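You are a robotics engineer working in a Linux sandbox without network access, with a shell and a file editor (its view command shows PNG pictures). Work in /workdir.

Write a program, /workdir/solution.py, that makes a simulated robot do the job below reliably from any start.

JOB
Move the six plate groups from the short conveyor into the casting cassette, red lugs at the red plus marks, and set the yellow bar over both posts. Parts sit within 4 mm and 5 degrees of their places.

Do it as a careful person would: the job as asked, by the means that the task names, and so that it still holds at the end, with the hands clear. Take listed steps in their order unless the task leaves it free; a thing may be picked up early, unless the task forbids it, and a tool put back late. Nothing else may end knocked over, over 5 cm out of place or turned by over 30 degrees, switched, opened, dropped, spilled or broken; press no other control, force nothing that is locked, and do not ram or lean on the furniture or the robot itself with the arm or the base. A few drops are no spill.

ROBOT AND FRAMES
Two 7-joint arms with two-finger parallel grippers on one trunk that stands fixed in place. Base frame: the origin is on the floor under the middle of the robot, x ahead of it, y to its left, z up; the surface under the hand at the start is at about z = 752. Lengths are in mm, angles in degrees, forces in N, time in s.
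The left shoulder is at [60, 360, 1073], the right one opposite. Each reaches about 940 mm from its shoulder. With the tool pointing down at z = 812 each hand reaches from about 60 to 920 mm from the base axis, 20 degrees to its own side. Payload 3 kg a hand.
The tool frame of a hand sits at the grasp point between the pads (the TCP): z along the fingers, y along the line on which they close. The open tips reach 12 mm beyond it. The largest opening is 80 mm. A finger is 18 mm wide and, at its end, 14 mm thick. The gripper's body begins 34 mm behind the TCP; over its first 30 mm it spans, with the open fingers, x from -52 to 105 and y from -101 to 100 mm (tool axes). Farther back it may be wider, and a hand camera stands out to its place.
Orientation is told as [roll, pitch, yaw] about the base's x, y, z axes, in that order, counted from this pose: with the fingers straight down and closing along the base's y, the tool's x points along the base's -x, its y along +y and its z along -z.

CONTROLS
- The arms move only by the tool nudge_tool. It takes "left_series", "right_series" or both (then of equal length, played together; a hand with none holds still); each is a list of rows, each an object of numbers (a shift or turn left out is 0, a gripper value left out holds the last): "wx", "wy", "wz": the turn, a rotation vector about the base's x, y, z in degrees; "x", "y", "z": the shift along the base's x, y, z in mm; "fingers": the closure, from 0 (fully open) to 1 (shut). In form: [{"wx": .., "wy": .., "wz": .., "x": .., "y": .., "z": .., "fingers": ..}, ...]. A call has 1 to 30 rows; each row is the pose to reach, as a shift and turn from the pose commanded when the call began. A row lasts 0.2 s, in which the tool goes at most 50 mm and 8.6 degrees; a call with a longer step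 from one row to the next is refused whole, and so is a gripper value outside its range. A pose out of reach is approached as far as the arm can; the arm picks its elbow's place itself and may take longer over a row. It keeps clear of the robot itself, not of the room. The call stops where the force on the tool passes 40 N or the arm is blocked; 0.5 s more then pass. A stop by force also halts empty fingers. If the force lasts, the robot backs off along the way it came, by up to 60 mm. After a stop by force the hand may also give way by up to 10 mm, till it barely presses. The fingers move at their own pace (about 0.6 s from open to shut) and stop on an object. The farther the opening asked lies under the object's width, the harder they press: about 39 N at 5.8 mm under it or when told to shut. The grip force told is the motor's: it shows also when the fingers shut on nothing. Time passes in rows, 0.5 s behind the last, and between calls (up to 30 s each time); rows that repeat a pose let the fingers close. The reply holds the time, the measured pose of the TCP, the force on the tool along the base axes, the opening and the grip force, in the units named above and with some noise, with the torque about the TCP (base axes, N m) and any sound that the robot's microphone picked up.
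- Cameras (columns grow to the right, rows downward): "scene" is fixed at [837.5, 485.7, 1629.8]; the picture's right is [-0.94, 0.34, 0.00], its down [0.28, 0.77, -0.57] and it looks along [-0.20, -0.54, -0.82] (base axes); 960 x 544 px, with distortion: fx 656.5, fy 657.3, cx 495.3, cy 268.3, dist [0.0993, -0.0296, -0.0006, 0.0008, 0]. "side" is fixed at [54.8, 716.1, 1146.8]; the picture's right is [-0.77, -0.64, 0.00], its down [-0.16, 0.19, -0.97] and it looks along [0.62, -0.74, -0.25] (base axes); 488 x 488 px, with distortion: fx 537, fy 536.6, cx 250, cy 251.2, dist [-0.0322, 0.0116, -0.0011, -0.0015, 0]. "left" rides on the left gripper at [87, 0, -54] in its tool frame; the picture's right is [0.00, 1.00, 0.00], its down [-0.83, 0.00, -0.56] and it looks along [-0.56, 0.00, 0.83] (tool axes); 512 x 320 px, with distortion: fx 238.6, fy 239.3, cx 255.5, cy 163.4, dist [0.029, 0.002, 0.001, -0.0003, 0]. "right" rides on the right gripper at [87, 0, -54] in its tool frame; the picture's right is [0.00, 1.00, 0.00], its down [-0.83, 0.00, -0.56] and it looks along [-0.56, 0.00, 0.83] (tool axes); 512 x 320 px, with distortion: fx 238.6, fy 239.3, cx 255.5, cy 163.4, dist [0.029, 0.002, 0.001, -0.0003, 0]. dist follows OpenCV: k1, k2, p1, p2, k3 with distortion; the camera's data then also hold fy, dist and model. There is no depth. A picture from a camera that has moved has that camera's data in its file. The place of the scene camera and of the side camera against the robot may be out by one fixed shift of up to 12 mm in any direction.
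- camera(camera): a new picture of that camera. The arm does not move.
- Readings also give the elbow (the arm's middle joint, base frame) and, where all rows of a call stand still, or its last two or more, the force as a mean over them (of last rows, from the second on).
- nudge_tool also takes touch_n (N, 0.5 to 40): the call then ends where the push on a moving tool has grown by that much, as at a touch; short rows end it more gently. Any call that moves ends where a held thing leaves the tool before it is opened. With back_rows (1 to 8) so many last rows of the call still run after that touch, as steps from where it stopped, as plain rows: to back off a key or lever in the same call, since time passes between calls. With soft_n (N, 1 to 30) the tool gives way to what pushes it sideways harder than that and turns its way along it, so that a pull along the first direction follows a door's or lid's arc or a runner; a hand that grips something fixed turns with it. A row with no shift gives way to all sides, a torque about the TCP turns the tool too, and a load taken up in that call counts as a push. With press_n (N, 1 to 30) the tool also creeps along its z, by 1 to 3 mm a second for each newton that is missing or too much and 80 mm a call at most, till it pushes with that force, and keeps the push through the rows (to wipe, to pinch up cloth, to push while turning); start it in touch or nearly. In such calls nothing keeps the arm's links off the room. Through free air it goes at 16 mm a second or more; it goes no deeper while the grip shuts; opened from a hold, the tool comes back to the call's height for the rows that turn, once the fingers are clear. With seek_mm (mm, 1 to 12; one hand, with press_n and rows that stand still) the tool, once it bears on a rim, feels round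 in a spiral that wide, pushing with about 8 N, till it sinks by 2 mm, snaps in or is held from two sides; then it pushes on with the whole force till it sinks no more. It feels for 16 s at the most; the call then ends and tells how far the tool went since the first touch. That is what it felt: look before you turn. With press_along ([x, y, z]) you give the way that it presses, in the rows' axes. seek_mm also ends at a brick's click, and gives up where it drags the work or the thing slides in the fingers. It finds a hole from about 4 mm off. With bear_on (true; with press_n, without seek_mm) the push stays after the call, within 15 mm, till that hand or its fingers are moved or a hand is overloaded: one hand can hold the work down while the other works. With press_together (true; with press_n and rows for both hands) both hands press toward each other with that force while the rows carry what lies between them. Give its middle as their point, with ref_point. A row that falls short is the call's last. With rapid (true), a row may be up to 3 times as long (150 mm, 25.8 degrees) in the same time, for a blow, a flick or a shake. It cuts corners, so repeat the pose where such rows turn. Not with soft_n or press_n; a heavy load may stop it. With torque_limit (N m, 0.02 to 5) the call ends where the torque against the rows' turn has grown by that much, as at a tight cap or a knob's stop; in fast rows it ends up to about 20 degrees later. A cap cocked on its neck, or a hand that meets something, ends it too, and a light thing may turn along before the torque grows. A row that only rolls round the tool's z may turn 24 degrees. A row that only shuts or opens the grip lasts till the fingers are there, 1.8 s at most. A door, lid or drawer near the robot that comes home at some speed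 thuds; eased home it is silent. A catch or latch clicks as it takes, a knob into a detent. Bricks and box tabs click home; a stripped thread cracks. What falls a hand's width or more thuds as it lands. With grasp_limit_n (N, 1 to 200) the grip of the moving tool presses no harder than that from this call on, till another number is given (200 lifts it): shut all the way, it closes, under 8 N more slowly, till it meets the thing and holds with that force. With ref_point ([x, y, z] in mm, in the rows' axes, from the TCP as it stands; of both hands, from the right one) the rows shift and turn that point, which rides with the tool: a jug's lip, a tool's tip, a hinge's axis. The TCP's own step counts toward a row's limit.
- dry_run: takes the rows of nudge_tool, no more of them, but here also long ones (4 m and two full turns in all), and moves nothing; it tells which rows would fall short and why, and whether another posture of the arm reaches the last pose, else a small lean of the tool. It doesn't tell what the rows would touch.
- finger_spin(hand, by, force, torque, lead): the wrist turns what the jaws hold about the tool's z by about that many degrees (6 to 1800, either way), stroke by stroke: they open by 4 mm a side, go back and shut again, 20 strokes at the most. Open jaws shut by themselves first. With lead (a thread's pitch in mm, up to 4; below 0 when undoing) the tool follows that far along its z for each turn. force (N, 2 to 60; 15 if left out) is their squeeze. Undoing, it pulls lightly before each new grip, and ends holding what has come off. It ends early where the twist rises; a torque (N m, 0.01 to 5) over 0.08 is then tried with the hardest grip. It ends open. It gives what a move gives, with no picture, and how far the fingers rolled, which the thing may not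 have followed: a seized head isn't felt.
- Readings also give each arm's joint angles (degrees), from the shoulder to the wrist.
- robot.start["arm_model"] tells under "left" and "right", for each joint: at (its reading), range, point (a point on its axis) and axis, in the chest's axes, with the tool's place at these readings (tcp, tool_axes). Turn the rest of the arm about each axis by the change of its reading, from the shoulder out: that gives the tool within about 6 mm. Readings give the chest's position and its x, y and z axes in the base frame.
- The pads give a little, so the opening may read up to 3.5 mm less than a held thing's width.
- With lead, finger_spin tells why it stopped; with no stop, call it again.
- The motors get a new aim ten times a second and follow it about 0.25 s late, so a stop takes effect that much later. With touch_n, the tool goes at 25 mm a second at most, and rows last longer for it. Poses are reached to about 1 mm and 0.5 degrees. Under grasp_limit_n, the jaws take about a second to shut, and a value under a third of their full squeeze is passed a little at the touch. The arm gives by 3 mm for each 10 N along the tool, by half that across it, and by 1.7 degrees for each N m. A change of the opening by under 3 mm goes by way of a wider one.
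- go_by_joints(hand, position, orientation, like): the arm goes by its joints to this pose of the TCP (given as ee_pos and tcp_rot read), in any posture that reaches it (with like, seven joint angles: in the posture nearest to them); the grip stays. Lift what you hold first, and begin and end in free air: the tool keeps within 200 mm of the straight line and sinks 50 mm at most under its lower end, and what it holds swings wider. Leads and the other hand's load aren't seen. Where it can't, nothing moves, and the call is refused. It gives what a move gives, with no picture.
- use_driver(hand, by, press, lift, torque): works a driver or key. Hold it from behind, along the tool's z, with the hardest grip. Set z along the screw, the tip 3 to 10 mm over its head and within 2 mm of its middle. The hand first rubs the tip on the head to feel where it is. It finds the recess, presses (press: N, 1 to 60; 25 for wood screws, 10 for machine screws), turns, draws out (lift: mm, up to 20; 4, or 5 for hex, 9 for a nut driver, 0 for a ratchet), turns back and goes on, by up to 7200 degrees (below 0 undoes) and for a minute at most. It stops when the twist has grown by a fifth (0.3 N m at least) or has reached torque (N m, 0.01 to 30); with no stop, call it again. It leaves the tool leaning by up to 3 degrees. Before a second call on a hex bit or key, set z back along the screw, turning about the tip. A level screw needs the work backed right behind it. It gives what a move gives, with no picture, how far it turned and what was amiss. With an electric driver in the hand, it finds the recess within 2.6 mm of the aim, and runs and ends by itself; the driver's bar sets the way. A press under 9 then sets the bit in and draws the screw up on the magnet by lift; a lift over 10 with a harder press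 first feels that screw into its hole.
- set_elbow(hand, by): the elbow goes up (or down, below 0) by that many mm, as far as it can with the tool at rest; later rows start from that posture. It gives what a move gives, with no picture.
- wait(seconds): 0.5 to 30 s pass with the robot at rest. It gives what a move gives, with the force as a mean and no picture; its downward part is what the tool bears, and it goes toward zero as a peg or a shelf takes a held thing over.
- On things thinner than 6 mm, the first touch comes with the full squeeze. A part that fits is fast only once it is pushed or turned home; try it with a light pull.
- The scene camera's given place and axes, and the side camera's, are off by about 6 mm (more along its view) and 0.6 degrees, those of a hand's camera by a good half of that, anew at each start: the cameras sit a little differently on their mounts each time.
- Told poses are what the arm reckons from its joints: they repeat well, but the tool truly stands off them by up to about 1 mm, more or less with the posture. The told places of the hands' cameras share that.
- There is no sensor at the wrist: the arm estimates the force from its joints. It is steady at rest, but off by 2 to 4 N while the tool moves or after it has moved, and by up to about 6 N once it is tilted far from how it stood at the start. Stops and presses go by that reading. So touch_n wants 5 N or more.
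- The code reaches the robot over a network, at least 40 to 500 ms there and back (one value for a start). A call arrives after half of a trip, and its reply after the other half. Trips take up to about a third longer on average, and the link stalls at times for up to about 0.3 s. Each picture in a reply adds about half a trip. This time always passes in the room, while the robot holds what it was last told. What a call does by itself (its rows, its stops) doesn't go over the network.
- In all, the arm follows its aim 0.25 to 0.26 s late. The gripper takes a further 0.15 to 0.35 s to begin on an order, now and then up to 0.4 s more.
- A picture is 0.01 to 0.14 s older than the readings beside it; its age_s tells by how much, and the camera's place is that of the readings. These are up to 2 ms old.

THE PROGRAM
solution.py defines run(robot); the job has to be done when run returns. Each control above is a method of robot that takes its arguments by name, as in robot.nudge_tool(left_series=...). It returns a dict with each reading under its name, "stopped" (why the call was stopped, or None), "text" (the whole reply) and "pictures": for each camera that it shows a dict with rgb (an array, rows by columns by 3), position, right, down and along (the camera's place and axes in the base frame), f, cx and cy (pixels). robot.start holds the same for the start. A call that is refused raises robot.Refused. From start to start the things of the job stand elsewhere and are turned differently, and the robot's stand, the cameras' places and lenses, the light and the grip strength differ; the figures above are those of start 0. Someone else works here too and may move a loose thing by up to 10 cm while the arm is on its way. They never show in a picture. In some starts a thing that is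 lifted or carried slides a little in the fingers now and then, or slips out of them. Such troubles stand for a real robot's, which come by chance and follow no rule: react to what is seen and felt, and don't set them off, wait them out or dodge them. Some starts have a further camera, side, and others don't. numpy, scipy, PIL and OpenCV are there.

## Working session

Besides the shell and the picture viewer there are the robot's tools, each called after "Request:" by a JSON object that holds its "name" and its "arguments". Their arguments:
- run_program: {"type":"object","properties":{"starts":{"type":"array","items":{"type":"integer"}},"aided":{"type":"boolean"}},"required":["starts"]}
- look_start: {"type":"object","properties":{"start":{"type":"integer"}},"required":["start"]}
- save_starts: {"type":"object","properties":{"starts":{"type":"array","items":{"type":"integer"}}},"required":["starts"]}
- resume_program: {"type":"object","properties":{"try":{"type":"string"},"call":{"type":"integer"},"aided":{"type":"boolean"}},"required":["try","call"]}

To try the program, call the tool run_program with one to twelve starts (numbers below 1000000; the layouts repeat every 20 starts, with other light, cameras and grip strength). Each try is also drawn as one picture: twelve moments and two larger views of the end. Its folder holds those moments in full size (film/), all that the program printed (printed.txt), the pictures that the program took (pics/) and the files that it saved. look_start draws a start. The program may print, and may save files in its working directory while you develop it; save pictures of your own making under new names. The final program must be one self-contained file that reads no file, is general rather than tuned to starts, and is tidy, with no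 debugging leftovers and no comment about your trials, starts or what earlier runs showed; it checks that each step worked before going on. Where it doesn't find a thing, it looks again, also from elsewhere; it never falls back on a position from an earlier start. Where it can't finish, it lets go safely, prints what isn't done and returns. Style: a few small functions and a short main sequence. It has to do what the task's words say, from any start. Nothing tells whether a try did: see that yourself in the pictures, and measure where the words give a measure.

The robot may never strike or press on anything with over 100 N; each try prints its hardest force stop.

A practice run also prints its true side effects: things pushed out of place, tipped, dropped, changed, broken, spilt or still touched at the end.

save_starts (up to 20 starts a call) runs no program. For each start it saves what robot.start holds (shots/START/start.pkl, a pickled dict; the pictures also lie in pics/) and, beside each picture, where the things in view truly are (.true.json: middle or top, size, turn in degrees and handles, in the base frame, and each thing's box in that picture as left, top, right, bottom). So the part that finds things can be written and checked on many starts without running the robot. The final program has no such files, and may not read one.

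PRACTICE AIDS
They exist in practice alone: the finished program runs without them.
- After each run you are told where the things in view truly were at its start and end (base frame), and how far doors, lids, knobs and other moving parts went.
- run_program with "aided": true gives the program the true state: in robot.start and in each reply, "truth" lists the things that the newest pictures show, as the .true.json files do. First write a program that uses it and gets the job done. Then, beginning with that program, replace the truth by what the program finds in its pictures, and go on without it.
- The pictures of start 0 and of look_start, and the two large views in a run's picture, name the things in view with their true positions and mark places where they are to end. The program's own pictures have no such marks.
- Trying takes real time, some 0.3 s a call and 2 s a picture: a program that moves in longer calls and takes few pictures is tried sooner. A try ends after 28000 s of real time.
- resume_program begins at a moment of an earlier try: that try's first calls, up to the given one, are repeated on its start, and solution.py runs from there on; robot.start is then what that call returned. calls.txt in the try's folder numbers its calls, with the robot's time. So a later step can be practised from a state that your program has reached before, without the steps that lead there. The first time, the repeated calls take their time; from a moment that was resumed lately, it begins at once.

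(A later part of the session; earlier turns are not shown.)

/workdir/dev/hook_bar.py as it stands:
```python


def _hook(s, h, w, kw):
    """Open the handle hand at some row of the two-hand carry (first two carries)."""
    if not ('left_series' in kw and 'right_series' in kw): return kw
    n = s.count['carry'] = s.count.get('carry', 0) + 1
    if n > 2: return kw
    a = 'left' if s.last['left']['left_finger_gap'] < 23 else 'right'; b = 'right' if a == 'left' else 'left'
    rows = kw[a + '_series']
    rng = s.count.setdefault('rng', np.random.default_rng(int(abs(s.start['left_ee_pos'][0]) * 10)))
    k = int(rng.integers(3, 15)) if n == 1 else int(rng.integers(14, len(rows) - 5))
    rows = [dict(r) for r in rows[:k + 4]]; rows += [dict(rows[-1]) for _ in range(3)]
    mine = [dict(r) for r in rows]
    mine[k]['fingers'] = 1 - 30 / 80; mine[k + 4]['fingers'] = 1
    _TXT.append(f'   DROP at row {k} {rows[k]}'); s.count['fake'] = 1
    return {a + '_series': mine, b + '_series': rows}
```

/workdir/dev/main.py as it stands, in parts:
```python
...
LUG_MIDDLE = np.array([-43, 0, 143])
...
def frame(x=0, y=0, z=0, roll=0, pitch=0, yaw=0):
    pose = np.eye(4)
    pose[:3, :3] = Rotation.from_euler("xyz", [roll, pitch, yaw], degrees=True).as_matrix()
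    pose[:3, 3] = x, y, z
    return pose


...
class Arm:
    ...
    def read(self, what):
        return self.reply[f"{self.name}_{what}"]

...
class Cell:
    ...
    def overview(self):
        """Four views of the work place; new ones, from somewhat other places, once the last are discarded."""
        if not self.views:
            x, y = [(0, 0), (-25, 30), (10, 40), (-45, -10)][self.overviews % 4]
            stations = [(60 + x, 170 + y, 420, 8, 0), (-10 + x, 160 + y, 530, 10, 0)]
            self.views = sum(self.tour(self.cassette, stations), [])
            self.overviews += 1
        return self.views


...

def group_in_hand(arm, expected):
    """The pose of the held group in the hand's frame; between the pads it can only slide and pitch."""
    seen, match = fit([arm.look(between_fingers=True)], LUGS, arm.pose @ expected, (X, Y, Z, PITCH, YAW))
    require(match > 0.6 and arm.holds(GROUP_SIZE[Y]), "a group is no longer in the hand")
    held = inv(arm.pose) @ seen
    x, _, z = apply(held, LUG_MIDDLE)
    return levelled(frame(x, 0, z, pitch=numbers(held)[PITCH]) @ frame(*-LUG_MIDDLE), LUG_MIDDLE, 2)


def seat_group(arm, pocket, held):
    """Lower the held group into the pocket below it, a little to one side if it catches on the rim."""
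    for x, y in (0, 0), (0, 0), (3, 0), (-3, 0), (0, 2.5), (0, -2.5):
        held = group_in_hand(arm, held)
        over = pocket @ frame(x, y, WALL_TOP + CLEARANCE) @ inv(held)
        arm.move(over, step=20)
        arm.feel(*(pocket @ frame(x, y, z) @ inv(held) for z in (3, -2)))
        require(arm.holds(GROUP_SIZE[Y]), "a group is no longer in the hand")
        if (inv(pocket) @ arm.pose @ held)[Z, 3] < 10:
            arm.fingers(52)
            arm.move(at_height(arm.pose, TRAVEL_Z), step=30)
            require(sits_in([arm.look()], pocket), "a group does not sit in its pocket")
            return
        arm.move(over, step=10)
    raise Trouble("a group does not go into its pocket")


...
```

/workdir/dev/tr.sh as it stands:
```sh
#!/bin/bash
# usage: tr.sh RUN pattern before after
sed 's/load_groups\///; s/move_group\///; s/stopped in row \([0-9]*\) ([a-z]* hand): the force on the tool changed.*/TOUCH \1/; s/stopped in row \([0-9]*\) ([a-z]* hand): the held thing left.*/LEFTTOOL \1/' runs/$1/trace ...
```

View /workdir/runs/040_start1099/film.png

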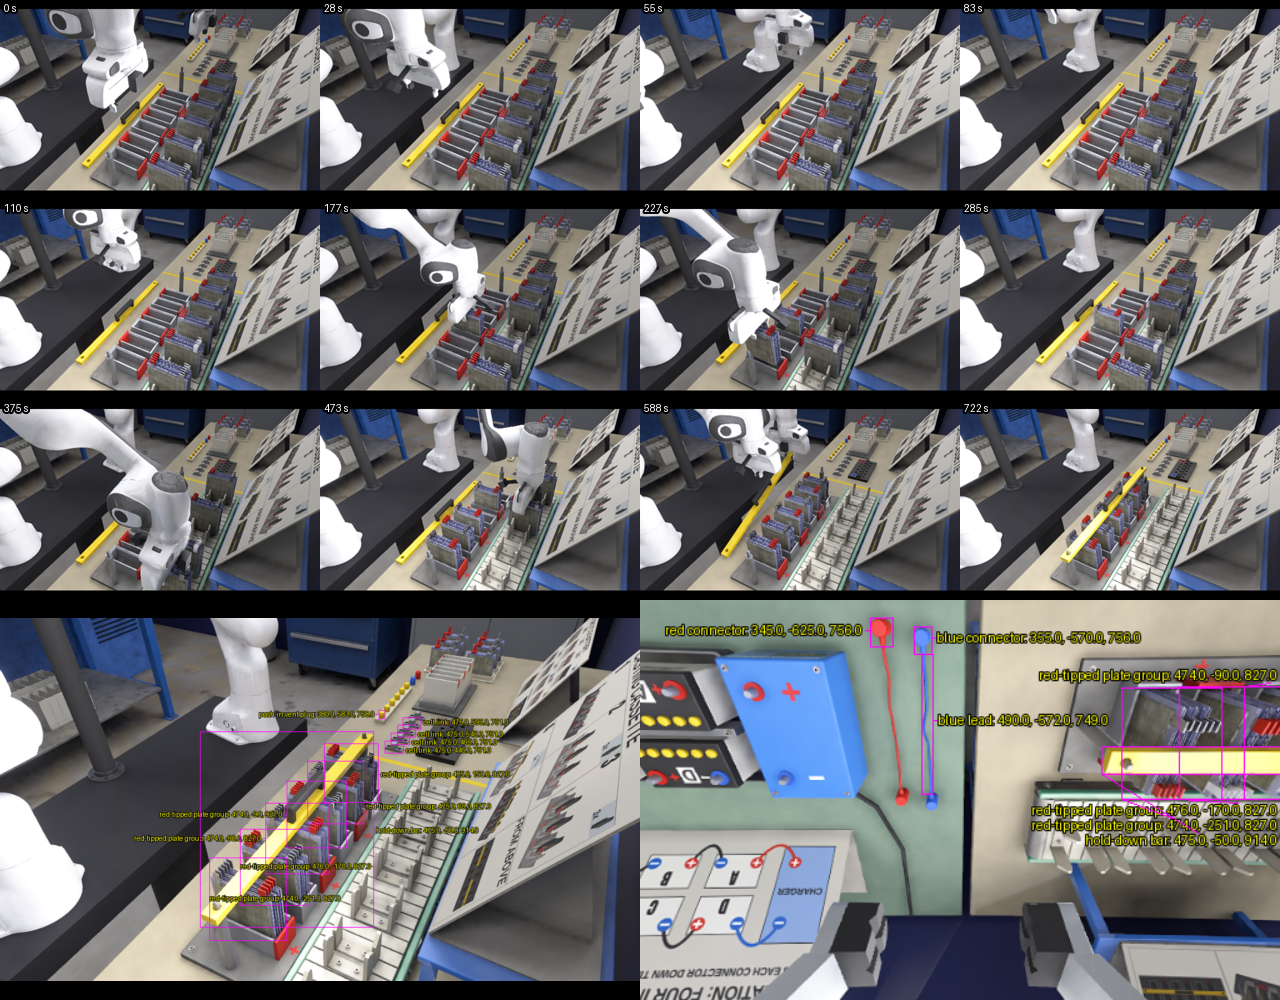

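```bash
cd /workdir && dev/tr.sh 040_start1099 'seat_group' 0 1 | grep -v "^--" | awk '{print}' | sed -n 1,200p | grep -n "" | sed -n 60,170p | cut -c1-200
```

```text
60:345.3 #116 picture 31 seat_group/group_in_hand
61:      truth ('red-', (476.0, 71.0, 885.0), 180.0, 0)
62:   fit seat_group/group_in_hand/fit red 0.73 centre [474.1, 71.0, 889.0] [0.0, -1.4, 179.5] moved [2.5, -0.4, 3.9, 0.0, -1.2, -0.3]
63:347.2 #117 seat_group left n4 [474.3, 70.2, 928.0] [0.0, -0.2, 179.8] F [1.6, 0.3, -11.8] gap 38.1 41.2  
64:      truth ('red-', (475.0, 70.0, 882.0), 180.0, 0)
65:351.3 #118 seat_group left n18 [474.6, 69.9, 873.8] [-0.2, -0.2, 179.8] F [0.7, -0.6, -11.0] gap 38.1 41.6 TOUCH 17
66:      truth ('red-', (475.0, 70.0, 828.0), 180.0, 0)
67:352.9 #119 seat_group left n4 [473.7, 69.5, 873.7] [0.1, 0.5, 179.8] F [2.3, -0.6, 1.4] gap 52.1 0.1  
68:      truth ('red-', (475.0, 69.0, 827.0), 180.0, 0)
69:355.1 #120 seat_group left n8 [473.3, 69.7, 1002.0] [0.1, 0.5, 179.7] F [2.2, 0.7, -0.3] gap 52.1 0.0  
70:355.1 #121 picture 32 seat_group
71:   fit seat_group/sits_in/fit red 0.98 centre [475.0, 69.8, 827.2] [0.0, 0.0, 179.5] moved [-0.3, 0.2, -0.3, 0.0, 0.0, -0.2]
72:362.1 #122 pick_group left n30 [400.5, 519.4, 1180.2] [0.0, -0.3, 0.0] F [0.7, 1.2, 1.3] gap 52.1 0.1  
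73:401.1 #136 picture 35 seat_group/group_in_hand
74:   fit seat_group/group_in_hand/fit red 0.76 centre [472.5, -250.2, 885.1] [0.0, -0.5, 179.8] moved [0.3, 0.4, 0.4, 0.0, -0.3, 0.0]
75:402.9 #137 seat_group right n4 [473.5, -249.8, 944.8] [0.2, 0.5, 179.8] F [-0.9, 0.9, -13.5] gap 37.8 41.6  
76:      truth ('red-', (473.0, -250.0, 884.0), 180.0, 1)
77:407.3 #138 seat_group right n18 [474.1, -250.5, 888.5] [0.0, -0.1, 179.8] F [0.5, -1.6, -12.4] gap 37.8 41.3 TOUCH 18
78:      truth ('red-', (473.0, -251.0, 828.0), 180.0, 0)
79:408.9 #139 seat_group right n4 [474.1, -250.5, 888.5] [0.0, -0.2, 179.8] F [0.1, -1.0, -0.1] gap 51.8 0.0  
80:      truth ('red-', (474.0, -251.0, 827.0), 180.0, 0)
81:410.9 #140 seat_group right n7 [473.7, -250.2, 1002.3] [0.0, -0.2, 179.8] F [-0.9, 0.6, -0.4] gap 51.8 0.0  
82:410.9 #141 picture 36 seat_group
83:   fit seat_group/sits_in/fit red 0.83 centre [473.3, -250.7, 826.6] [0.0, 0.0, 178.6] moved [0.0, 0.7, -0.9, 0.0, 0.0, -1.1]
84:413.1 #142 pick_group right n4 [473.7, -250.2, 1002.1] [0.0, -0.2, 179.8] F [-0.5, 0.5, -0.6] gap 59.8 0.0  
85:443.9 #151 picture 38 seat_group/group_in_hand
86:   fit seat_group/group_in_hand/fit red 0.83 centre [474.4, -170.3, 885.4] [-0.3, -0.7, -0.8] moved [1.1, -0.0, 1.1, 0.0, -0.7, -0.3]
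87:445.8 #152 seat_group right n4 [474.3, -170.2, 931.0] [0.1, 0.3, 0.0] F [1.1, 0.2, -13.6] gap 38.1 42.1  
88:      truth ('red-', (475.0, -170.0, 884.0), 0.0, 0)
89:450.2 #153 seat_group right n18 [474.7, -169.9, 874.4] [0.0, 0.0, -0.4] F [-1.2, -0.7, -12.8] gap 38.1 42.7 TOUCH 18
90:      truth ('red-', (476.0, -170.0, 828.0), -1.0, 0)
91:452.0 #154 seat_group right n4 [474.8, -169.8, 874.4] [0.0, 0.0, -0.4] F [0.0, 0.8, -0.6] gap 52.1 0.2  
92:      truth ('red-', (476.0, -170.0, 827.0), -1.0, 0)
93:454.3 #155 seat_group right n8 [474.5, -169.7, 1002.2] [-0.1, 0.0, -0.5] F [-1.0, 0.6, -0.1] gap 52.1 0.1  
94:454.3 #156 picture 39 seat_group
95:   fit seat_group/sits_in/fit red 0.90 centre [474.4, -169.7, 827.6] [0.0, 0.0, -1.0] moved [0.7, 0.3, 0.1, 0.0, 0.0, -0.7]
96:458.9 #157 pick_group right n18 [400.0, -520.1, 1179.9] [0.1, 0.2, -0.2] F [0.3, 1.3, -0.7] gap 52.1 0.0  
97:486.0 #165 picture 41 seat_group/group_in_hand
98:   fit seat_group/group_in_hand/fit red 0.79 centre [474.1, -9.8, 885.7] [-0.2, -0.4, -0.7] moved [1.2, -0.2, 1.3, 0.0, -0.5, -0.5]
99:487.9 #166 seat_group left n4 [474.2, -10.2, 930.2] [-0.2, 0.1, -0.2] F [1.6, -0.6, -11.6] gap 38.1 41.8  
100:      truth ('red-', (473.0, -11.0, 884.0), 0.0, 0)
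101:492.4 #167 seat_group left n18 [474.5, -9.4, 874.1] [0.1, 0.0, -0.7] F [1.6, -0.4, -11.1] gap 38.1 42.1 TOUCH 18
102:      truth ('red-', (474.0, -9.0, 828.0), -1.0, 0)
103:494.7 #168 seat_group left n4 [474.6, -9.7, 874.1] [0.1, 0.1, -0.7] F [0.8, -0.9, 2.0] gap 52.1 0.0  
104:      truth ('red-', (474.0, -9.0, 827.0), -1.0, 0)
105:496.9 #169 seat_group left n8 [474.4, -9.9, 1001.9] [0.1, 0.1, -0.7] F [0.3, 0.4, -0.6] gap 52.1 0.2  
106:496.9 #170 picture 42 seat_group
107:   fit seat_group/sits_in/fit red 0.98 centre [473.6, -9.1, 827.6] [0.0, 0.0, -0.8] moved [-0.7, 0.8, 0.1, 0.0, 0.0, -0.5]
108:499.1 #171 pick_group left n4 [474.4, -10.0, 1001.8] [0.1, 0.1, -0.7] F [0.0, 0.3, 0.6] gap 59.8 0.0  
109:522.5 #178 picture 44 seat_group/group_in_hand
110:   fit seat_group/group_in_hand/fit red 0.93 centre [475.8, 149.7, 885.9] [-0.3, -0.6, -0.4] moved [1.8, -0.0, 1.7, -0.1, -0.7, -0.3]
111:524.4 #179 seat_group left n4 [474.9, 150.2, 936.2] [0.0, -0.2, -0.4] F [0.9, -2.7, -11.7] gap 38.1 41.8  
112:      truth ('red-', (475.0, 150.0, 884.0), 0.0, 0)
113:528.7 #180 seat_group left n18 [474.9, 150.2, 879.9] [-0.1, 0.0, -0.4] F [1.2, -0.1, -10.6] gap 38.1 41.3 TOUCH 18
114:      truth ('red-', (474.0, 150.0, 828.0), 0.0, 0)
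115:530.3 #181 seat_group left n4 [475.0, 150.1, 879.9] [-0.1, 0.0, -0.4] F [1.9, -0.7, 1.1] gap 52.1 0.1  
116:      truth ('red-', (475.0, 150.0, 827.0), 0.0, 0)
117:532.6 #182 seat_group left n8 [475.2, 149.9, 1001.9] [-0.1, 0.0, -0.4] F [2.3, -0.5, -0.8] gap 52.1 0.1  
118:532.6 #183 picture 45 seat_group
119:   fit seat_group/sits_in/fit red 0.98 centre [474.5, 150.4, 827.2] [0.0, 0.0, -0.8] moved [-0.6, 0.3, -0.3, 0.0, 0.0, -0.6]
120:536.3 #184 load_groups left n14 [544.6, 159.9, 1171.7] [0.2, 7.8, -0.2] F [0.6, -0.4, -1.2] gap 52.1 0.1  
```

```bash
cd /workdir && grep -n "40 N\|passed" runs/040_start2/trace.txt | cut -c1-260; grep -B8 -A12 "40 N\|passed" runs/040_start2/trace.txt | sed 's/load_groups\///; s/move_group\///' | cut -c1-220 | head -60; echo; dev/tr.sh 040_start49 'load_groups/sits_in|fit sits_in|set_bar/sits_in|lies_on' | cut -c1-170
```

```text
225:343.9 #115 load_groups/move_group/seat_group left n18 [425.0, 150.2, 879.9] [0.0, -0.1, -0.4] F [1.4, -0.7, -11.0] gap 38.0 26.5 stopped in row 18 (left hand): the force on the tool passed its limit at 40 N (the readings are from 
330.9 #111 move_group left n21 [491.0, 149.9, 951.3] [0.2, -0.1, 19.2] F [0.3, -0.2, -13.4] gap 38.0 26.9  
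      truth ('red-', (491.0, 150.0, 900.0), 19.0, 1)
337.5 #112 move_group left n30 [425.8, 150.0, 937.6] [0.1, 0.1, 0.3] F [0.2, -0.2, -12.7] gap 38.0 27.5  
      truth ('red-', (425.0, 150.0, 886.0), 0.0, 0)
337.5 #113 picture 29 seat_group/group_in_hand
   fit seat_group/group_in_hand/fit red 0.94 centre [426.8, 150.6, 886.8] [0.1, -1.0, 0.2] moved [2.6, 0.5, 1.7, -0.0, -1.1, -0.1]
339.3 #114 seat_group left n4 [426.0, 149.2, 935.9] [0.1, 0.1, -0.2] F [0.5, -0.1, -11.9] gap 38.0 26.8  
      truth ('red-', (425.0, 149.0, 884.0), 0.0, 0)
343.9 #115 seat_group left n18 [425.0, 150.2, 879.9] [0.0, -0.1, -0.4] F [1.4, -0.7, -11.0] gap 38.0 26.5 stopped in row 18 (left hand): the force on the tool passed its limit at 40 N (the readings are from 
      truth ('red-', (424.0, 150.0, 828.0), 0.0, 0)
345.5 #116 seat_group left n4 [425.5, 149.9, 879.7] [0.0, -0.1, -0.4] F [0.3, -0.3, -1.1] gap 51.9 0.1  
      truth ('red-', (424.0, 150.0, 827.0), 0.0, 0)
347.7 #117 seat_group left n8 [425.2, 150.4, 1002.1] [0.0, -0.1, -0.3] F [-0.1, 0.2, -1.4] gap 51.9 0.0  
347.7 #118 picture 30 seat_group
   fit seat_group/sits_in/fit red 0.98 centre [424.7, 150.4, 827.2] [0.0, 0.0, -0.8] moved [-0.9, 0.5, -0.3, 0.0, 0.0, -0.6]
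352.4 #119 pick_group left n19 [400.5, 519.9, 1179.4] [0.0, -0.1, -0.4] F [0.6, -1.2, -0.9] gap 51.9 0.0  
354.2 #120 pick_group right n4 [400.2, -520.0, 1180.3] [0.2, -0.1, 0.1] F [1.5, 1.8, 0.1] gap 60.0 0.0  
358.4 #121 pick_group right n18 [568.4, -200.2, 1001.6] [0.1, -0.2, -0.1] F [2.0, 1.8, 0.0] gap 60.0 0.1  
358.4 #122 picture 31 pick_group
   fit pick_group/best_fit/measure_group/measure_group/fit red 0.98 centre [617.4, -199.1, 874.0] [0.4, -2.0, -0.1] moved [6.5, 1.8, -1.2, 0.4, -2.0, 0.2]
   fit pick_group/best_fit/measure_group/measure_group/best_fit/fit blue 0.87 centre [616.0, -199.7, 873.1] [-0.1, -0.9, -0.1] moved [2.2, -0.2, 0.7, -0.1, -0.9, 0.0]

   fit sits_in/fit red 0.50 centre [471.8, -294.7, 838.1] [0.0, 0.0, -178.6] moved [2.7, -5.1, 10.6, 0.0, 0.0, 1.6]
   fit sits_in/fit red 0.34 centre [476.3, -220.3, 824.4] [0.0, 0.0, -0.5] moved [1.4, -0.4, -3.1, 0.0, 0.0, -0.3]
   fit sits_in/fit red 0.42 centre [476.2, -148.4, 814.7] [0.0, 0.0, -179.9] moved [-0.9, 8.5, -12.8, 0.0, 0.0, 0.4]
   fit sits_in/fit red 0.18 centre [475.7, -64.6, 833.2] [0.0, 0.0, -1.4] moved [0.0, -4.7, 5.7, 0.0, 0.0, -1.1]
   fit sits_in/fit red 0.38 centre [482.4, 22.6, 801.8] [0.0, 0.0, -177.9] moved [-6.3, -2.5, -25.7, 0.0, 0.0, 2.4]
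   fit sits_in/fit red 0.21 centre [480.9, 104.7, 827.6] [0.0, 0.0, 3.4] moved [4.4, 4.6, 0.1, 0.0, 0.0, 3.7]
--
   fit sits_in/fit red 0.60 centre [473.4, -299.8, 827.2] [0.0, 0.0, -178.5] moved [1.1, -0.1, -0.3, 0.0, 0.0, 1.8]
   fit sits_in/fit red 0.91 centre [474.4, -219.5, 827.4] [0.0, 0.0, 0.4] moved [-0.5, 0.4, -0.2, 0.0, 0.0, 0.7]
   fit sits_in/fit red 0.96 centre [476.4, -139.7, 828.5] [0.0, 0.0, 179.2] moved [-1.1, -0.2, 1.0, 0.0, 0.0, -0.6]
   fit sits_in/fit red 0.97 centre [475.3, -58.1, 828.9] [0.0, 0.0, 0.1] moved [-0.4, 1.8, 1.4, 0.0, 0.0, 0.4]
   fit sits_in/fit red 0.96 centre [475.9, 20.3, 829.0] [0.0, 0.0, -179.7] moved [0.2, -0.2, 1.5, 0.0, 0.0, 0.6]
   fit sits_in/fit red 0.90 centre [477.1, 101.7, 827.7] [0.0, 0.0, -0.0] moved [0.5, 1.6, 0.2, 0.0, 0.0, 0.3]
--
   fit sits_in/fit red 0.54 centre [474.6, -296.3, 827.1] [0.0, 0.0, 176.1] moved [-0.2, -3.6, -0.4, 0.0, 0.0, -3.6]
   fit sits_in/fit red 0.94 centre [474.7, -219.8, 827.9] [0.0, 0.0, -1.0] moved [-0.2, 0.1, 0.3, 0.0, 0.0, -0.7]
   fit sits_in/fit red 0.97 centre [476.5, -139.6, 828.2] [0.0, 0.0, 179.5] moved [-1.2, -0.3, 0.7, 0.0, 0.0, -0.2]
   fit sits_in/fit red 0.98 centre [475.6, -57.7, 828.2] [0.0, 0.0, 0.0] moved [-0.1, 2.2, 0.7, 0.0, 0.0, 0.3]
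   fit sits_in/fit red 0.97 centre [476.1, 20.1, 828.8] [0.0, 0.0, -179.1] moved [-0.0, 0.0, 1.3, 0.0, 0.0, 1.2]
   fit sits_in/fit red 0.74 centre [477.4, 102.4, 827.4] [0.0, 0.0, 0.6] moved [0.8, 2.3, -0.1, 0.0, 0.0, 0.9]
--
   fit sits_in/fit red 0.86 centre [475.7, -300.4, 827.6] [0.0, 0.0, -177.9] moved [-1.2, 0.5, 0.1, 0.0, 0.0, 2.4]
   fit sits_in/fit red 0.89 centre [474.2, -219.9, 828.1] [0.0, 0.0, -1.4] moved [-0.6, -0.0, 0.6, 0.0, 0.0, -1.1]
   fit sits_in/fit red 0.94 centre [476.9, -139.3, 828.2] [0.0, 0.0, 178.6] moved [-1.6, -0.6, 0.6, 0.0, 0.0, -1.1]
   fit sits_in/fit red 0.97 centre [475.5, -58.3, 828.9] [0.0, 0.0, -0.2] moved [-0.2, 1.5, 1.3, 0.0, 0.0, 0.1]
   fit sits_in/fit red 0.92 centre [476.2, 20.8, 828.6] [0.0, 0.0, 179.9] moved [-0.1, -0.7, 1.1, 0.0, 0.0, 0.2]
   fit sits_in/fit red 0.93 centre [477.5, 101.7, 827.2] [0.0, 0.0, -0.3] moved [1.0, 1.6, -0.4, 0.0, 0.0, -0.0]
   fit set_bar/lies_on_posts/fit yellow 0.21 centre [479.2, -92.9, 920.8] [-9.4, 4.8, 88.8] moved [4.8, -7.9, 7.2, -9.4, 4.8, -0.9]
--
   fit set_bar/lies_on_posts/fit yellow 0.75 centre [476.0, -99.9, 914.8] [-0.5, 0.1, 89.6] moved [-0.0, -0.8, 0.8, -0.5, 0.1, -0.1]
   fit set_bar/sits_in/fit red 0.80 centre [474.7, -298.4, 827.6] [0.0, 0.0, -179.8] moved [-0.2, -1.5, 0.1, 0.0, 0.0, 0.4]
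   fit set_bar/sits_in/fit red 0.88 centre [474.3, -219.3, 828.5] [0.0, 0.0, -0.9] moved [-0.6, 0.6, 1.0, 0.0, 0.0, -0.6]
   fit set_bar/sits_in/fit red 0.96 centre [476.5, -139.4, 828.0] [0.0, 0.0, 179.1] moved [-1.2, -0.5, 0.4, 0.0, 0.0, -0.6]
   fit set_bar/sits_in/fit red 0.98 centre [475.7, -58.1, 829.0] [0.0, 0.0, -0.2] moved [-0.0, 1.8, 1.4, 0.0, 0.0, 0.1]
   fit set_bar/sits_in/fit red 0.94 centre [476.1, 20.6, 829.2] [0.0, 0.0, -179.9] moved [-0.0, -0.5, 1.6, 0.0, 0.0, 0.4]
   fit set_bar/sits_in/fit red 0.91 centre [477.4, 102.0, 826.8] [0.0, 0.0, -0.3] moved [0.9, 1.9, -0.7, 0.0, 0.0, -0.0]
```

```bash
cd /workdir && dev/tr.sh 040_start1099 '.' | awk '/#7[0-9] |#8[0-9] /{f=1} f' | sed -n 1,95p | cut -c1-175
```

```text
217.1 #70 seat_group right n4 [473.3, -250.1, 935.1] [-0.1, 3.1, 179.8] F [-0.3, 1.0, -12.5] gap 38.1 42.1  
      truth ('red-', (477.0, -250.0, 882.0), 180.0, 3)
218.7 #71 seat_group right n18 [473.7, -250.3, 926.7] [-0.1, 3.1, 179.8] F [0.3, 0.9, -13.4] gap 38.1 41.9 TOUCH 5
      truth ('red-', (477.0, -250.0, 874.0), 180.0, 3)
220.2 #72 seat_group right n4 [473.2, -250.1, 935.1] [0.1, 2.6, 179.8] F [-0.1, 2.1, -12.9] gap 38.1 42.2  
      truth ('red-', (476.0, -250.0, 882.0), 180.0, 3)
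220.2 #73 picture 21 seat_group/group_in_hand
   fit seat_group/group_in_hand/fit red 0.81 centre [473.9, -250.7, 884.6] [0.1, 0.2, 179.9] moved [-1.6, 0.5, -0.4, 0.0, 0.5, 0.1]
222.0 #74 seat_group right n4 [473.2, -250.1, 935.0] [0.1, 2.6, 179.8] F [-0.1, 2.1, -12.5] gap 38.1 42.3  
223.8 #75 seat_group right n18 [472.4, -249.2, 923.0] [-0.1, 2.1, 180.0] F [-2.1, 0.2, -13.2] gap 38.1 41.5 TOUCH 6
      truth ('red-', (475.0, -249.0, 870.0), 180.0, 2)
225.4 #76 seat_group right n5 [473.7, -250.4, 934.7] [0.1, 2.6, 179.5] F [-1.1, 0.0, -12.8] gap 38.1 42.0  
      truth ('red-', (476.0, -251.0, 882.0), 179.0, 2)
225.4 #77 picture 22 seat_group/group_in_hand
   fit seat_group/group_in_hand/fit red 0.79 centre [474.6, -251.1, 884.0] [0.1, 0.6, 179.6] moved [-0.7, 0.6, -0.2, 0.0, 0.4, 0.1]
227.3 #78 seat_group right n4 [469.5, -250.4, 937.0] [-0.2, 0.2, 179.4] F [1.0, -1.5, -12.3] gap 38.1 41.7  
      truth ('red-', (470.0, -250.0, 884.0), 179.0, 0)
228.9 #79 seat_group right n18 [469.3, -250.0, 929.2] [0.0, -0.3, 179.4] F [0.1, 1.4, -10.9] gap 38.1 41.9 TOUCH 5
      truth ('red-', (469.0, -250.0, 876.0), 179.0, 1)
230.3 #80 seat_group right n4 [469.4, -250.2, 937.0] [-0.2, 0.2, 179.9] F [-0.3, 0.4, -12.8] gap 37.8 42.0  
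      truth ('red-', (469.0, -250.0, 884.0), 180.0, 1)
230.3 #81 picture 23 seat_group/group_in_hand
   fit seat_group/group_in_hand/fit red 0.84 centre [467.0, -250.4, 887.1] [-0.2, -3.0, 180.0] moved [7.7, 0.4, 2.5, -0.0, -3.2, 0.0]
232.2 #82 seat_group right n4 [476.1, -250.1, 935.3] [0.2, 3.1, 180.0] F [0.3, 0.9, -12.2] gap 37.8 41.9  
      truth ('red-', (479.0, -250.0, 882.0), 180.0, 2)
233.7 #83 seat_group right n18 [476.3, -250.0, 927.6] [0.2, 3.1, 180.0] F [-0.2, 2.0, -11.3] gap 38.1 42.2 TOUCH 4
      truth ('red-', (479.0, -250.0, 875.0), 180.0, 3)
235.1 #84 seat_group right n4 [475.9, -249.7, 934.6] [0.0, 3.4, 179.4] F [-0.7, 1.5, -13.8] gap 38.1 41.7  
      truth ('red-', (479.0, -250.0, 882.0), 179.0, 3)
235.1 #85 picture 24 seat_group/group_in_hand
   fit seat_group/group_in_hand/fit red 0.84 centre [476.3, -250.3, 884.6] [0.0, 0.4, 179.5] moved [-0.3, 0.6, -0.1, 0.0, 0.2, 0.1]
237.0 #86 seat_group right n4 [472.9, -252.7, 934.3] [0.0, 3.3, 179.9] F [-0.7, 0.7, -13.5] gap 38.1 42.3  
      truth ('red-', (476.0, -253.0, 882.0), 180.0, 3)
238.7 #87 seat_group right n18 [472.6, -252.3, 923.3] [-0.3, 2.7, 180.0] F [0.1, 1.4, -10.6] gap 38.1 42.3 TOUCH 5
      truth ('red-', (475.0, -252.0, 871.0), 180.0, 2)
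240.4 #88 seat_group right n5 [474.0, -252.5, 934.4] [0.2, 3.1, 179.5] F [0.3, 2.0, -13.3] gap 38.1 42.3  
      truth ('red-', (476.0, -253.0, 881.0), 179.0, 2)
240.4 #89 picture 25 seat_group/group_in_hand
   fit seat_group/group_in_hand/fit red 0.78 centre [473.8, -253.4, 884.2] [0.2, -0.5, 179.6] moved [1.1, 0.7, -0.2, -0.0, -0.6, 0.1]
242.2 #90 seat_group right n4 [472.9, -247.7, 935.1] [0.1, 3.9, 179.9] F [0.7, 1.5, -12.8] gap 38.1 42.2  
      truth ('red-', (476.0, -248.0, 882.0), 180.0, 3)
244.0 #91 seat_group right n18 [472.3, -248.3, 923.5] [0.1, 3.6, -179.9] F [-1.7, -0.2, -14.0] gap 38.1 42.4 TOUCH 5
245.6 #92 seat_group right n5 [473.9, -246.5, 934.5] [-0.2, 3.7, 179.6] F [-0.5, -0.4, -12.5] gap 38.1 42.0  
      truth ('red-', (476.0, -247.0, 882.0), 179.0, 2)
246.8 #93  right n3 [473.9, -246.5, 934.5] [-0.2, 3.7, 179.6] F [-0.6, -0.6, -12.6] gap 38.1 41.8  
      truth ('red-', (476.0, -247.0, 882.0), 180.0, 2)
253.5 #94  right n30 [537.3, -250.2, 1082.5] [0.3, 0.1, 22.5] F [-0.1, 1.3, -12.5] gap 38.1 43.0  
      truth ('red-', (540.0, -250.0, 1029.0), 22.0, 2)
258.6 #95  right n22 [664.5, -299.5, 997.0] [0.3, 0.1, -0.4] F [-0.4, 0.1, -13.6] gap 38.1 42.5  
      truth ('red-', (667.0, -300.0, 944.0), 0.0, 2)
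262.6 #96  right n30 [664.4, -299.3, 928.6] [0.3, 0.2, -0.4] F [-0.8, -0.2, -11.9] gap 38.1 42.0 TOUCH 17
      truth ('red-', (666.0, -300.0, 875.0), 0.0, 2)
264.3 #97  right n4 [664.4, -299.3, 928.7] [0.3, 0.1, -0.4] F [-0.4, 0.6, -0.8] gap 53.9 0.1  
      truth ('red-', (667.0, -299.0, 873.0), -1.0, 0)
266.5 #98  right n8 [664.0, -299.0, 1052.3] [0.3, 0.2, -0.4] F [0.1, 1.3, -1.5] gap 53.9 0.1  
270.0 #99 load_groups right n14 [508.3, -250.2, 1172.1] [-0.2, 7.6, -0.2] F [-0.3, -0.8, -0.4] gap 53.9 0.1  
270.0 #100 picture 26 load_groups
273.2 #101 load_groups right n12 [439.0, -239.7, 1282.2] [0.2, 10.0, -0.2] F [-0.1, 1.7, 0.0] gap 53.9 0.1  
273.2 #102 picture 27 load_groups
277.3 #103 load_groups right n16 [399.8, -520.0, 1179.4] [-0.1, 0.4, 0.2] F [-1.2, 1.4, 0.3] gap 53.9 0.1  
281.6 #104 load_groups left n18 [510.0, 149.7, 1172.1] [0.0, 7.8, 0.0] F [1.5, -1.0, 0.4] gap 80.1 0.3  
281.6 #105 picture 28 load_groups
284.9 #106 load_groups left n12 [440.1, 140.5, 1281.7] [0.0, 10.0, -0.4] F [1.8, -1.9, -1.3] gap 80.1 0.1  
284.9 #107 picture 29 load_groups
   fit sits_in/fit red 0.45 centre [468.4, -248.5, 816.9] [0.0, 0.0, 179.0] moved [5.0, -1.4, -10.7, 0.0, 0.0, -0.8]
   fit sits_in/fit red 0.40 centre [478.0, -154.3, 833.2] [0.0, 0.0, 8.3] moved [4.3, 15.7, 5.6, 0.0, 0.0, 8.6]
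   fit sits_in/fit red 0.97 centre [473.2, -89.2, 828.2] [0.0, 0.0, 179.2] moved [0.8, -0.7, 0.7, 0.0, 0.0, -0.6]
   fit sits_in/fit red 0.40 centre [474.9, -19.1, 826.7] [0.0, 0.0, -5.9] moved [0.5, -9.2, -0.8, 0.0, 0.0, -5.6]
   fit sits_in/fit red 0.46 centre [472.0, 77.1, 810.7] [0.0, 0.0, -175.1] moved [2.7, -7.0, -16.8, 0.0, 0.0, 5.1]
   fit sits_in/fit red 0.12 centre [475.4, 154.4, 831.6] [0.0, 0.0, 5.2] moved [0.4, 4.4, 4.1, 0.0, 0.0, 5.5]
   group find_groups/measure_group 1.36 centre [477.1, -86.0, 825.8] [-3.3, 3.1, 179.7]
   group find_groups/measure_group 1.36 centre [477.1, -86.0, 825.8] [-3.3, 3.1, 179.7]
   group find_groups/measure_group 1.15 centre [666.3, 198.2, 872.1] [0.0, 0.0, -3.7]
   group find_groups/measure_group 1.30 centre [662.8, -201.5, 875.5] [0.0, 0.0, -2.7]
   group find_groups/measure_group 1.33 centre [663.9, 102.1, 875.6] [0.0, 0.0, 2.8]
   group find_groups/measure_group 1.44 centre [664.0, 0.7, 875.4] [0.0, 0.0, 0.6]
   group find_groups/measure_group 1.11 centre [666.1, -296.8, 874.2] [0.0, 0.0, 3.7]
316.9 #108 pick_group left n4 [439.8, 140.4, 1281.9] [-0.2, 10.3, -0.4] F [1.0, -1.1, 0.4] gap 59.8 0.2  
321.0 #109 pick_group left n17 [618.6, 99.9, 1002.2] [0.1, 0.0, 2.6] F [1.8, 0.0, -0.3] gap 59.8 0.0  
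321.0 #110 picture 30 pick_group
   fit pick_group/best_fit/measure_group/measure_group/fit red 0.97 centre [670.9, 101.2, 876.7] [0.3, -4.7, -0.3] moved [13.2, -1.1, 1.4, 0.3, -4.7, -3.0]
   fit pick_group/best_fit/measure_group/measure_group/best_fit/fit blue 0.84 centre [666.1, 100.7, 873.4] [-0.1, -0.5, -0.3] moved [1.4, -0.3, 0.4, -0.1, -0.5, -0.0]
   fit pick_group/best_fit/measure_group/measure_group/fit red 0.96 centre [665.5, 100.7, 872.9] [0.0, 0.0, -0.4] moved [0.0, -0.1, -0.1, 0.0, 0.0, -0.1]
   group pick_group/best_fit/measure_group 1.39 centre [665.5, 100.7, 872.9] [0.0, 0.0, -0.4]
   fit pick_group/best_fit/measure_group/measure_group/fit red 0.97 centre [670.9, 101.2, 876.7] [0.3, -4.7, -0.3] moved [13.2, -1.1, 1.4, 0.3, -4.7, -3.0]
   fit pick_group/best_fit/measure_group/measure_group/best_fit/fit blue 0.84 centre [666.1, 100.7, 873.4] [-0.1, -0.5, -0.3] moved [1.4, -0.3, 0.4, -0.1, -0.5, -0.0]
   fit pick_group/best_fit/measure_group/measure_group/fit red 0.96 centre [665.5, 100.7, 872.9] [0.0, 0.0, -0.4] moved [0.0, -0.1, -0.1, 0.0, 0.0, -0.1]
   group pick_group/best_fit/measure_group 1.39 centre [665.5, 100.7, 872.9] [0.0, 0.0, -0.4]
327.8 #111 pick_group left n27 [666.2, 100.8, 919.4] [0.0, -0.2, -0.5] F [0.6, 1.6, 0.4] gap 59.8 0.1  
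329.9 #112 pick_group left n4 [666.2, 100.6, 919.6] [0.0, -0.3, -0.4] F [-2.2, 0.8, 2.1] gap 38.1 42.2  
   route [[192, 151, 117, 0], [85, 151, 117, 0], [65, 120, 72, -20], [65, 120, 57, -20], [0, 120, 57, -20], [0, 120, 57, -150], [0, 120, 57, -180]]
334.8 #113 move_group left n21 [539.4, 69.8, 945.3] [0.1, 0.3, -20.4] F [1.2, 1.9, -10.3] gap 38.1 41.8  
      truth ('red-', (538.0, 70.0, 899.0), -20.0, 0)
341.5 #114 move_group left n30 [475.1, 70.3, 931.2] [0.0, 0.0, -88.8] F [0.2, -0.2, -11.9] gap 38.1 41.6  
      truth ('red-', (475.0, 71.0, 885.0), -89.0, 0)
```

```bash
cd /workdir && cat > dev/t41.py <<'E'
import re,glob,ast,numpy as np
rows=[]
for f in sorted(glob.glob('runs/0*/trace.txt')):
    if int(f[5:8])<15: continue
    last=None
    for l in open(f):
        m=re.match(r"\s+truth (\('red-'.*\))",l)
        if m: last=ast.literal_eval(m.group(1)); continue
        m=re.match(r"\s+fit .*group_in_hand/fit red ([\d.-]+) centre (\[.*?\]) (\[.*?\])",l)
        if m and last:
            c=np.array(ast.literal_eval(m.group(2))); a=ast.literal_eval(m.group(3))
            if np.linalg.norm(c-last[1])<12: rows.append((f[5:18],float(m.group(1)),np.hypot(a[0],a[1]),last[3],*(c-last[1])))
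r=np.array([x[1:] for x in rows])
for lo,hi in (0.6,0.75),(0.75,0.8),(0.8,0.85),(0.85,0.9),(0.9,0.93),(0.93,1):
    k=(r[:,0]>=lo)&(r[:,0]<hi); e=abs(r[k,1]-r[k,2])
    print(lo,hi,k.sum(),'tilt err mean/max',e.mean().round(1),e.max().round(1),'true tilt>2:',(r[k,2]>2).sum())
for x in rows:
    if abs(x[2]-x[3])>1.9 or x[3]>2: print(x[0],np.round(x[1:],2))
E
python dev/t41.py
```

```text
0.6 0.75 6 tilt err mean/max 1.0 2.4 true tilt>2: 1
0.75 0.8 12 tilt err mean/max 0.8 1.5 true tilt>2: 2
0.8 0.85 25 tilt err mean/max 1.1 2.9 true tilt>2: 4
0.85 0.9 45 tilt err mean/max 0.8 3.6 true tilt>2: 0
0.9 0.93 22 tilt err mean/max 0.7 2.1 true tilt>2: 1
0.93 1 35 tilt err mean/max 0.8 2.1 true tilt>2: 5
015_start0/tr [ 0.91  2.8   3.   -1.1   0.3  -0.4 ]
015_start0/tr [ 0.76  1.65  3.    2.8  -0.9   0.5 ]
015_start0/tr [ 0.77  2.2   3.    2.6  -0.4   1.1 ]
015_start0/tr [ 0.95  1.61  3.    3.   -1.1   0.8 ]
015_start0/tr [ 0.94  0.95  3.    3.6  -0.8   1.1 ]
015_start0/tr [ 0.94  2.1   3.    3.   -0.7   1.2 ]
015_start1/tr [0.95 9.4  9.   1.4  0.6  0.5 ]
015_start1/tr [0.96 2.42 3.   2.2  0.   0.7 ]
015_start12/t [0.8  8.71 8.   0.4  0.3  0.5 ]
026_start1099 [ 0.88  3.6   0.   -4.1   0.    3.9 ]
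026_start1099 [ 0.8  1.1  4.  -2.7 -0.2  2.2]
040_start1099 [ 0.86  3.2   0.   -3.   -0.3   2.6 ]
040_start1099 [ 0.81  0.22  3.   -2.1  -0.7   2.6 ]
040_start1099 [ 0.84  3.01  1.   -2.   -0.4   3.1 ]
040_start1099 [ 0.84  0.4   3.   -2.7  -0.3   2.6 ]
040_start11/t [ 0.92  2.11  0.   -2.   -0.7   2.2 ]
040_start49/t [ 0.65  3.41  1.    3.9  -1.   -1.8 ]
040_start49/t [ 0.73  3.21  3.   -0.4  -1.    0.1 ]
```

```bash
cd /workdir && python - <<'E'
p='dev/main.py'; s=open(p).read()
def rep(a,b):
    global s
    assert s.count(a)==1,(s.count(a),a)
    s=s.replace(a,b)
rep("[(0, 0), (-25, 30), (10, 40), (-45, -10)]","[(0, 0), (-25, -60), (10, 40), (-45, -20)]")
rep('''def group_in_hand(arm, expected):
    """The pose of the held group in the hand's frame; between the pads it can only slide and pitch."""''','''def group_in_hand(arm, expected, least_pitch=2):
    """The pose of the held group in the hand's frame; between the pads it can only slide and pitch."""''')
rep("@ frame(*-LUG_MIDDLE), LUG_MIDDLE, 2)","@ frame(*-LUG_MIDDLE), LUG_MIDDLE, least_pitch)")
rep('''    """Lower the held group into the pocket below it, a little to one side if it catches on the rim."""
    for x, y in (0, 0), (0, 0), (3, 0), (-3, 0), (0, 2.5), (0, -2.5):
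        held = group_in_hand(arm, held)
''','''    """Lower the held group into its pocket; if it catches on the rim, heed a slight pitch too, then aim aside."""
    for (x, y), least_pitch in product([(0, 0), (3, 0), (-3, 0), (0, 2.5), (0, -2.5)], (4, 1)):
        held = group_in_hand(arm, held, least_pitch)
''')
open(p,'w').write(s)
E
cat dev/main.py dev/wrap.py dev/hook_bar.py > solution.py; python -c "import solution"; awk 'length>120' dev/main.py
```

```text
(no output)
```

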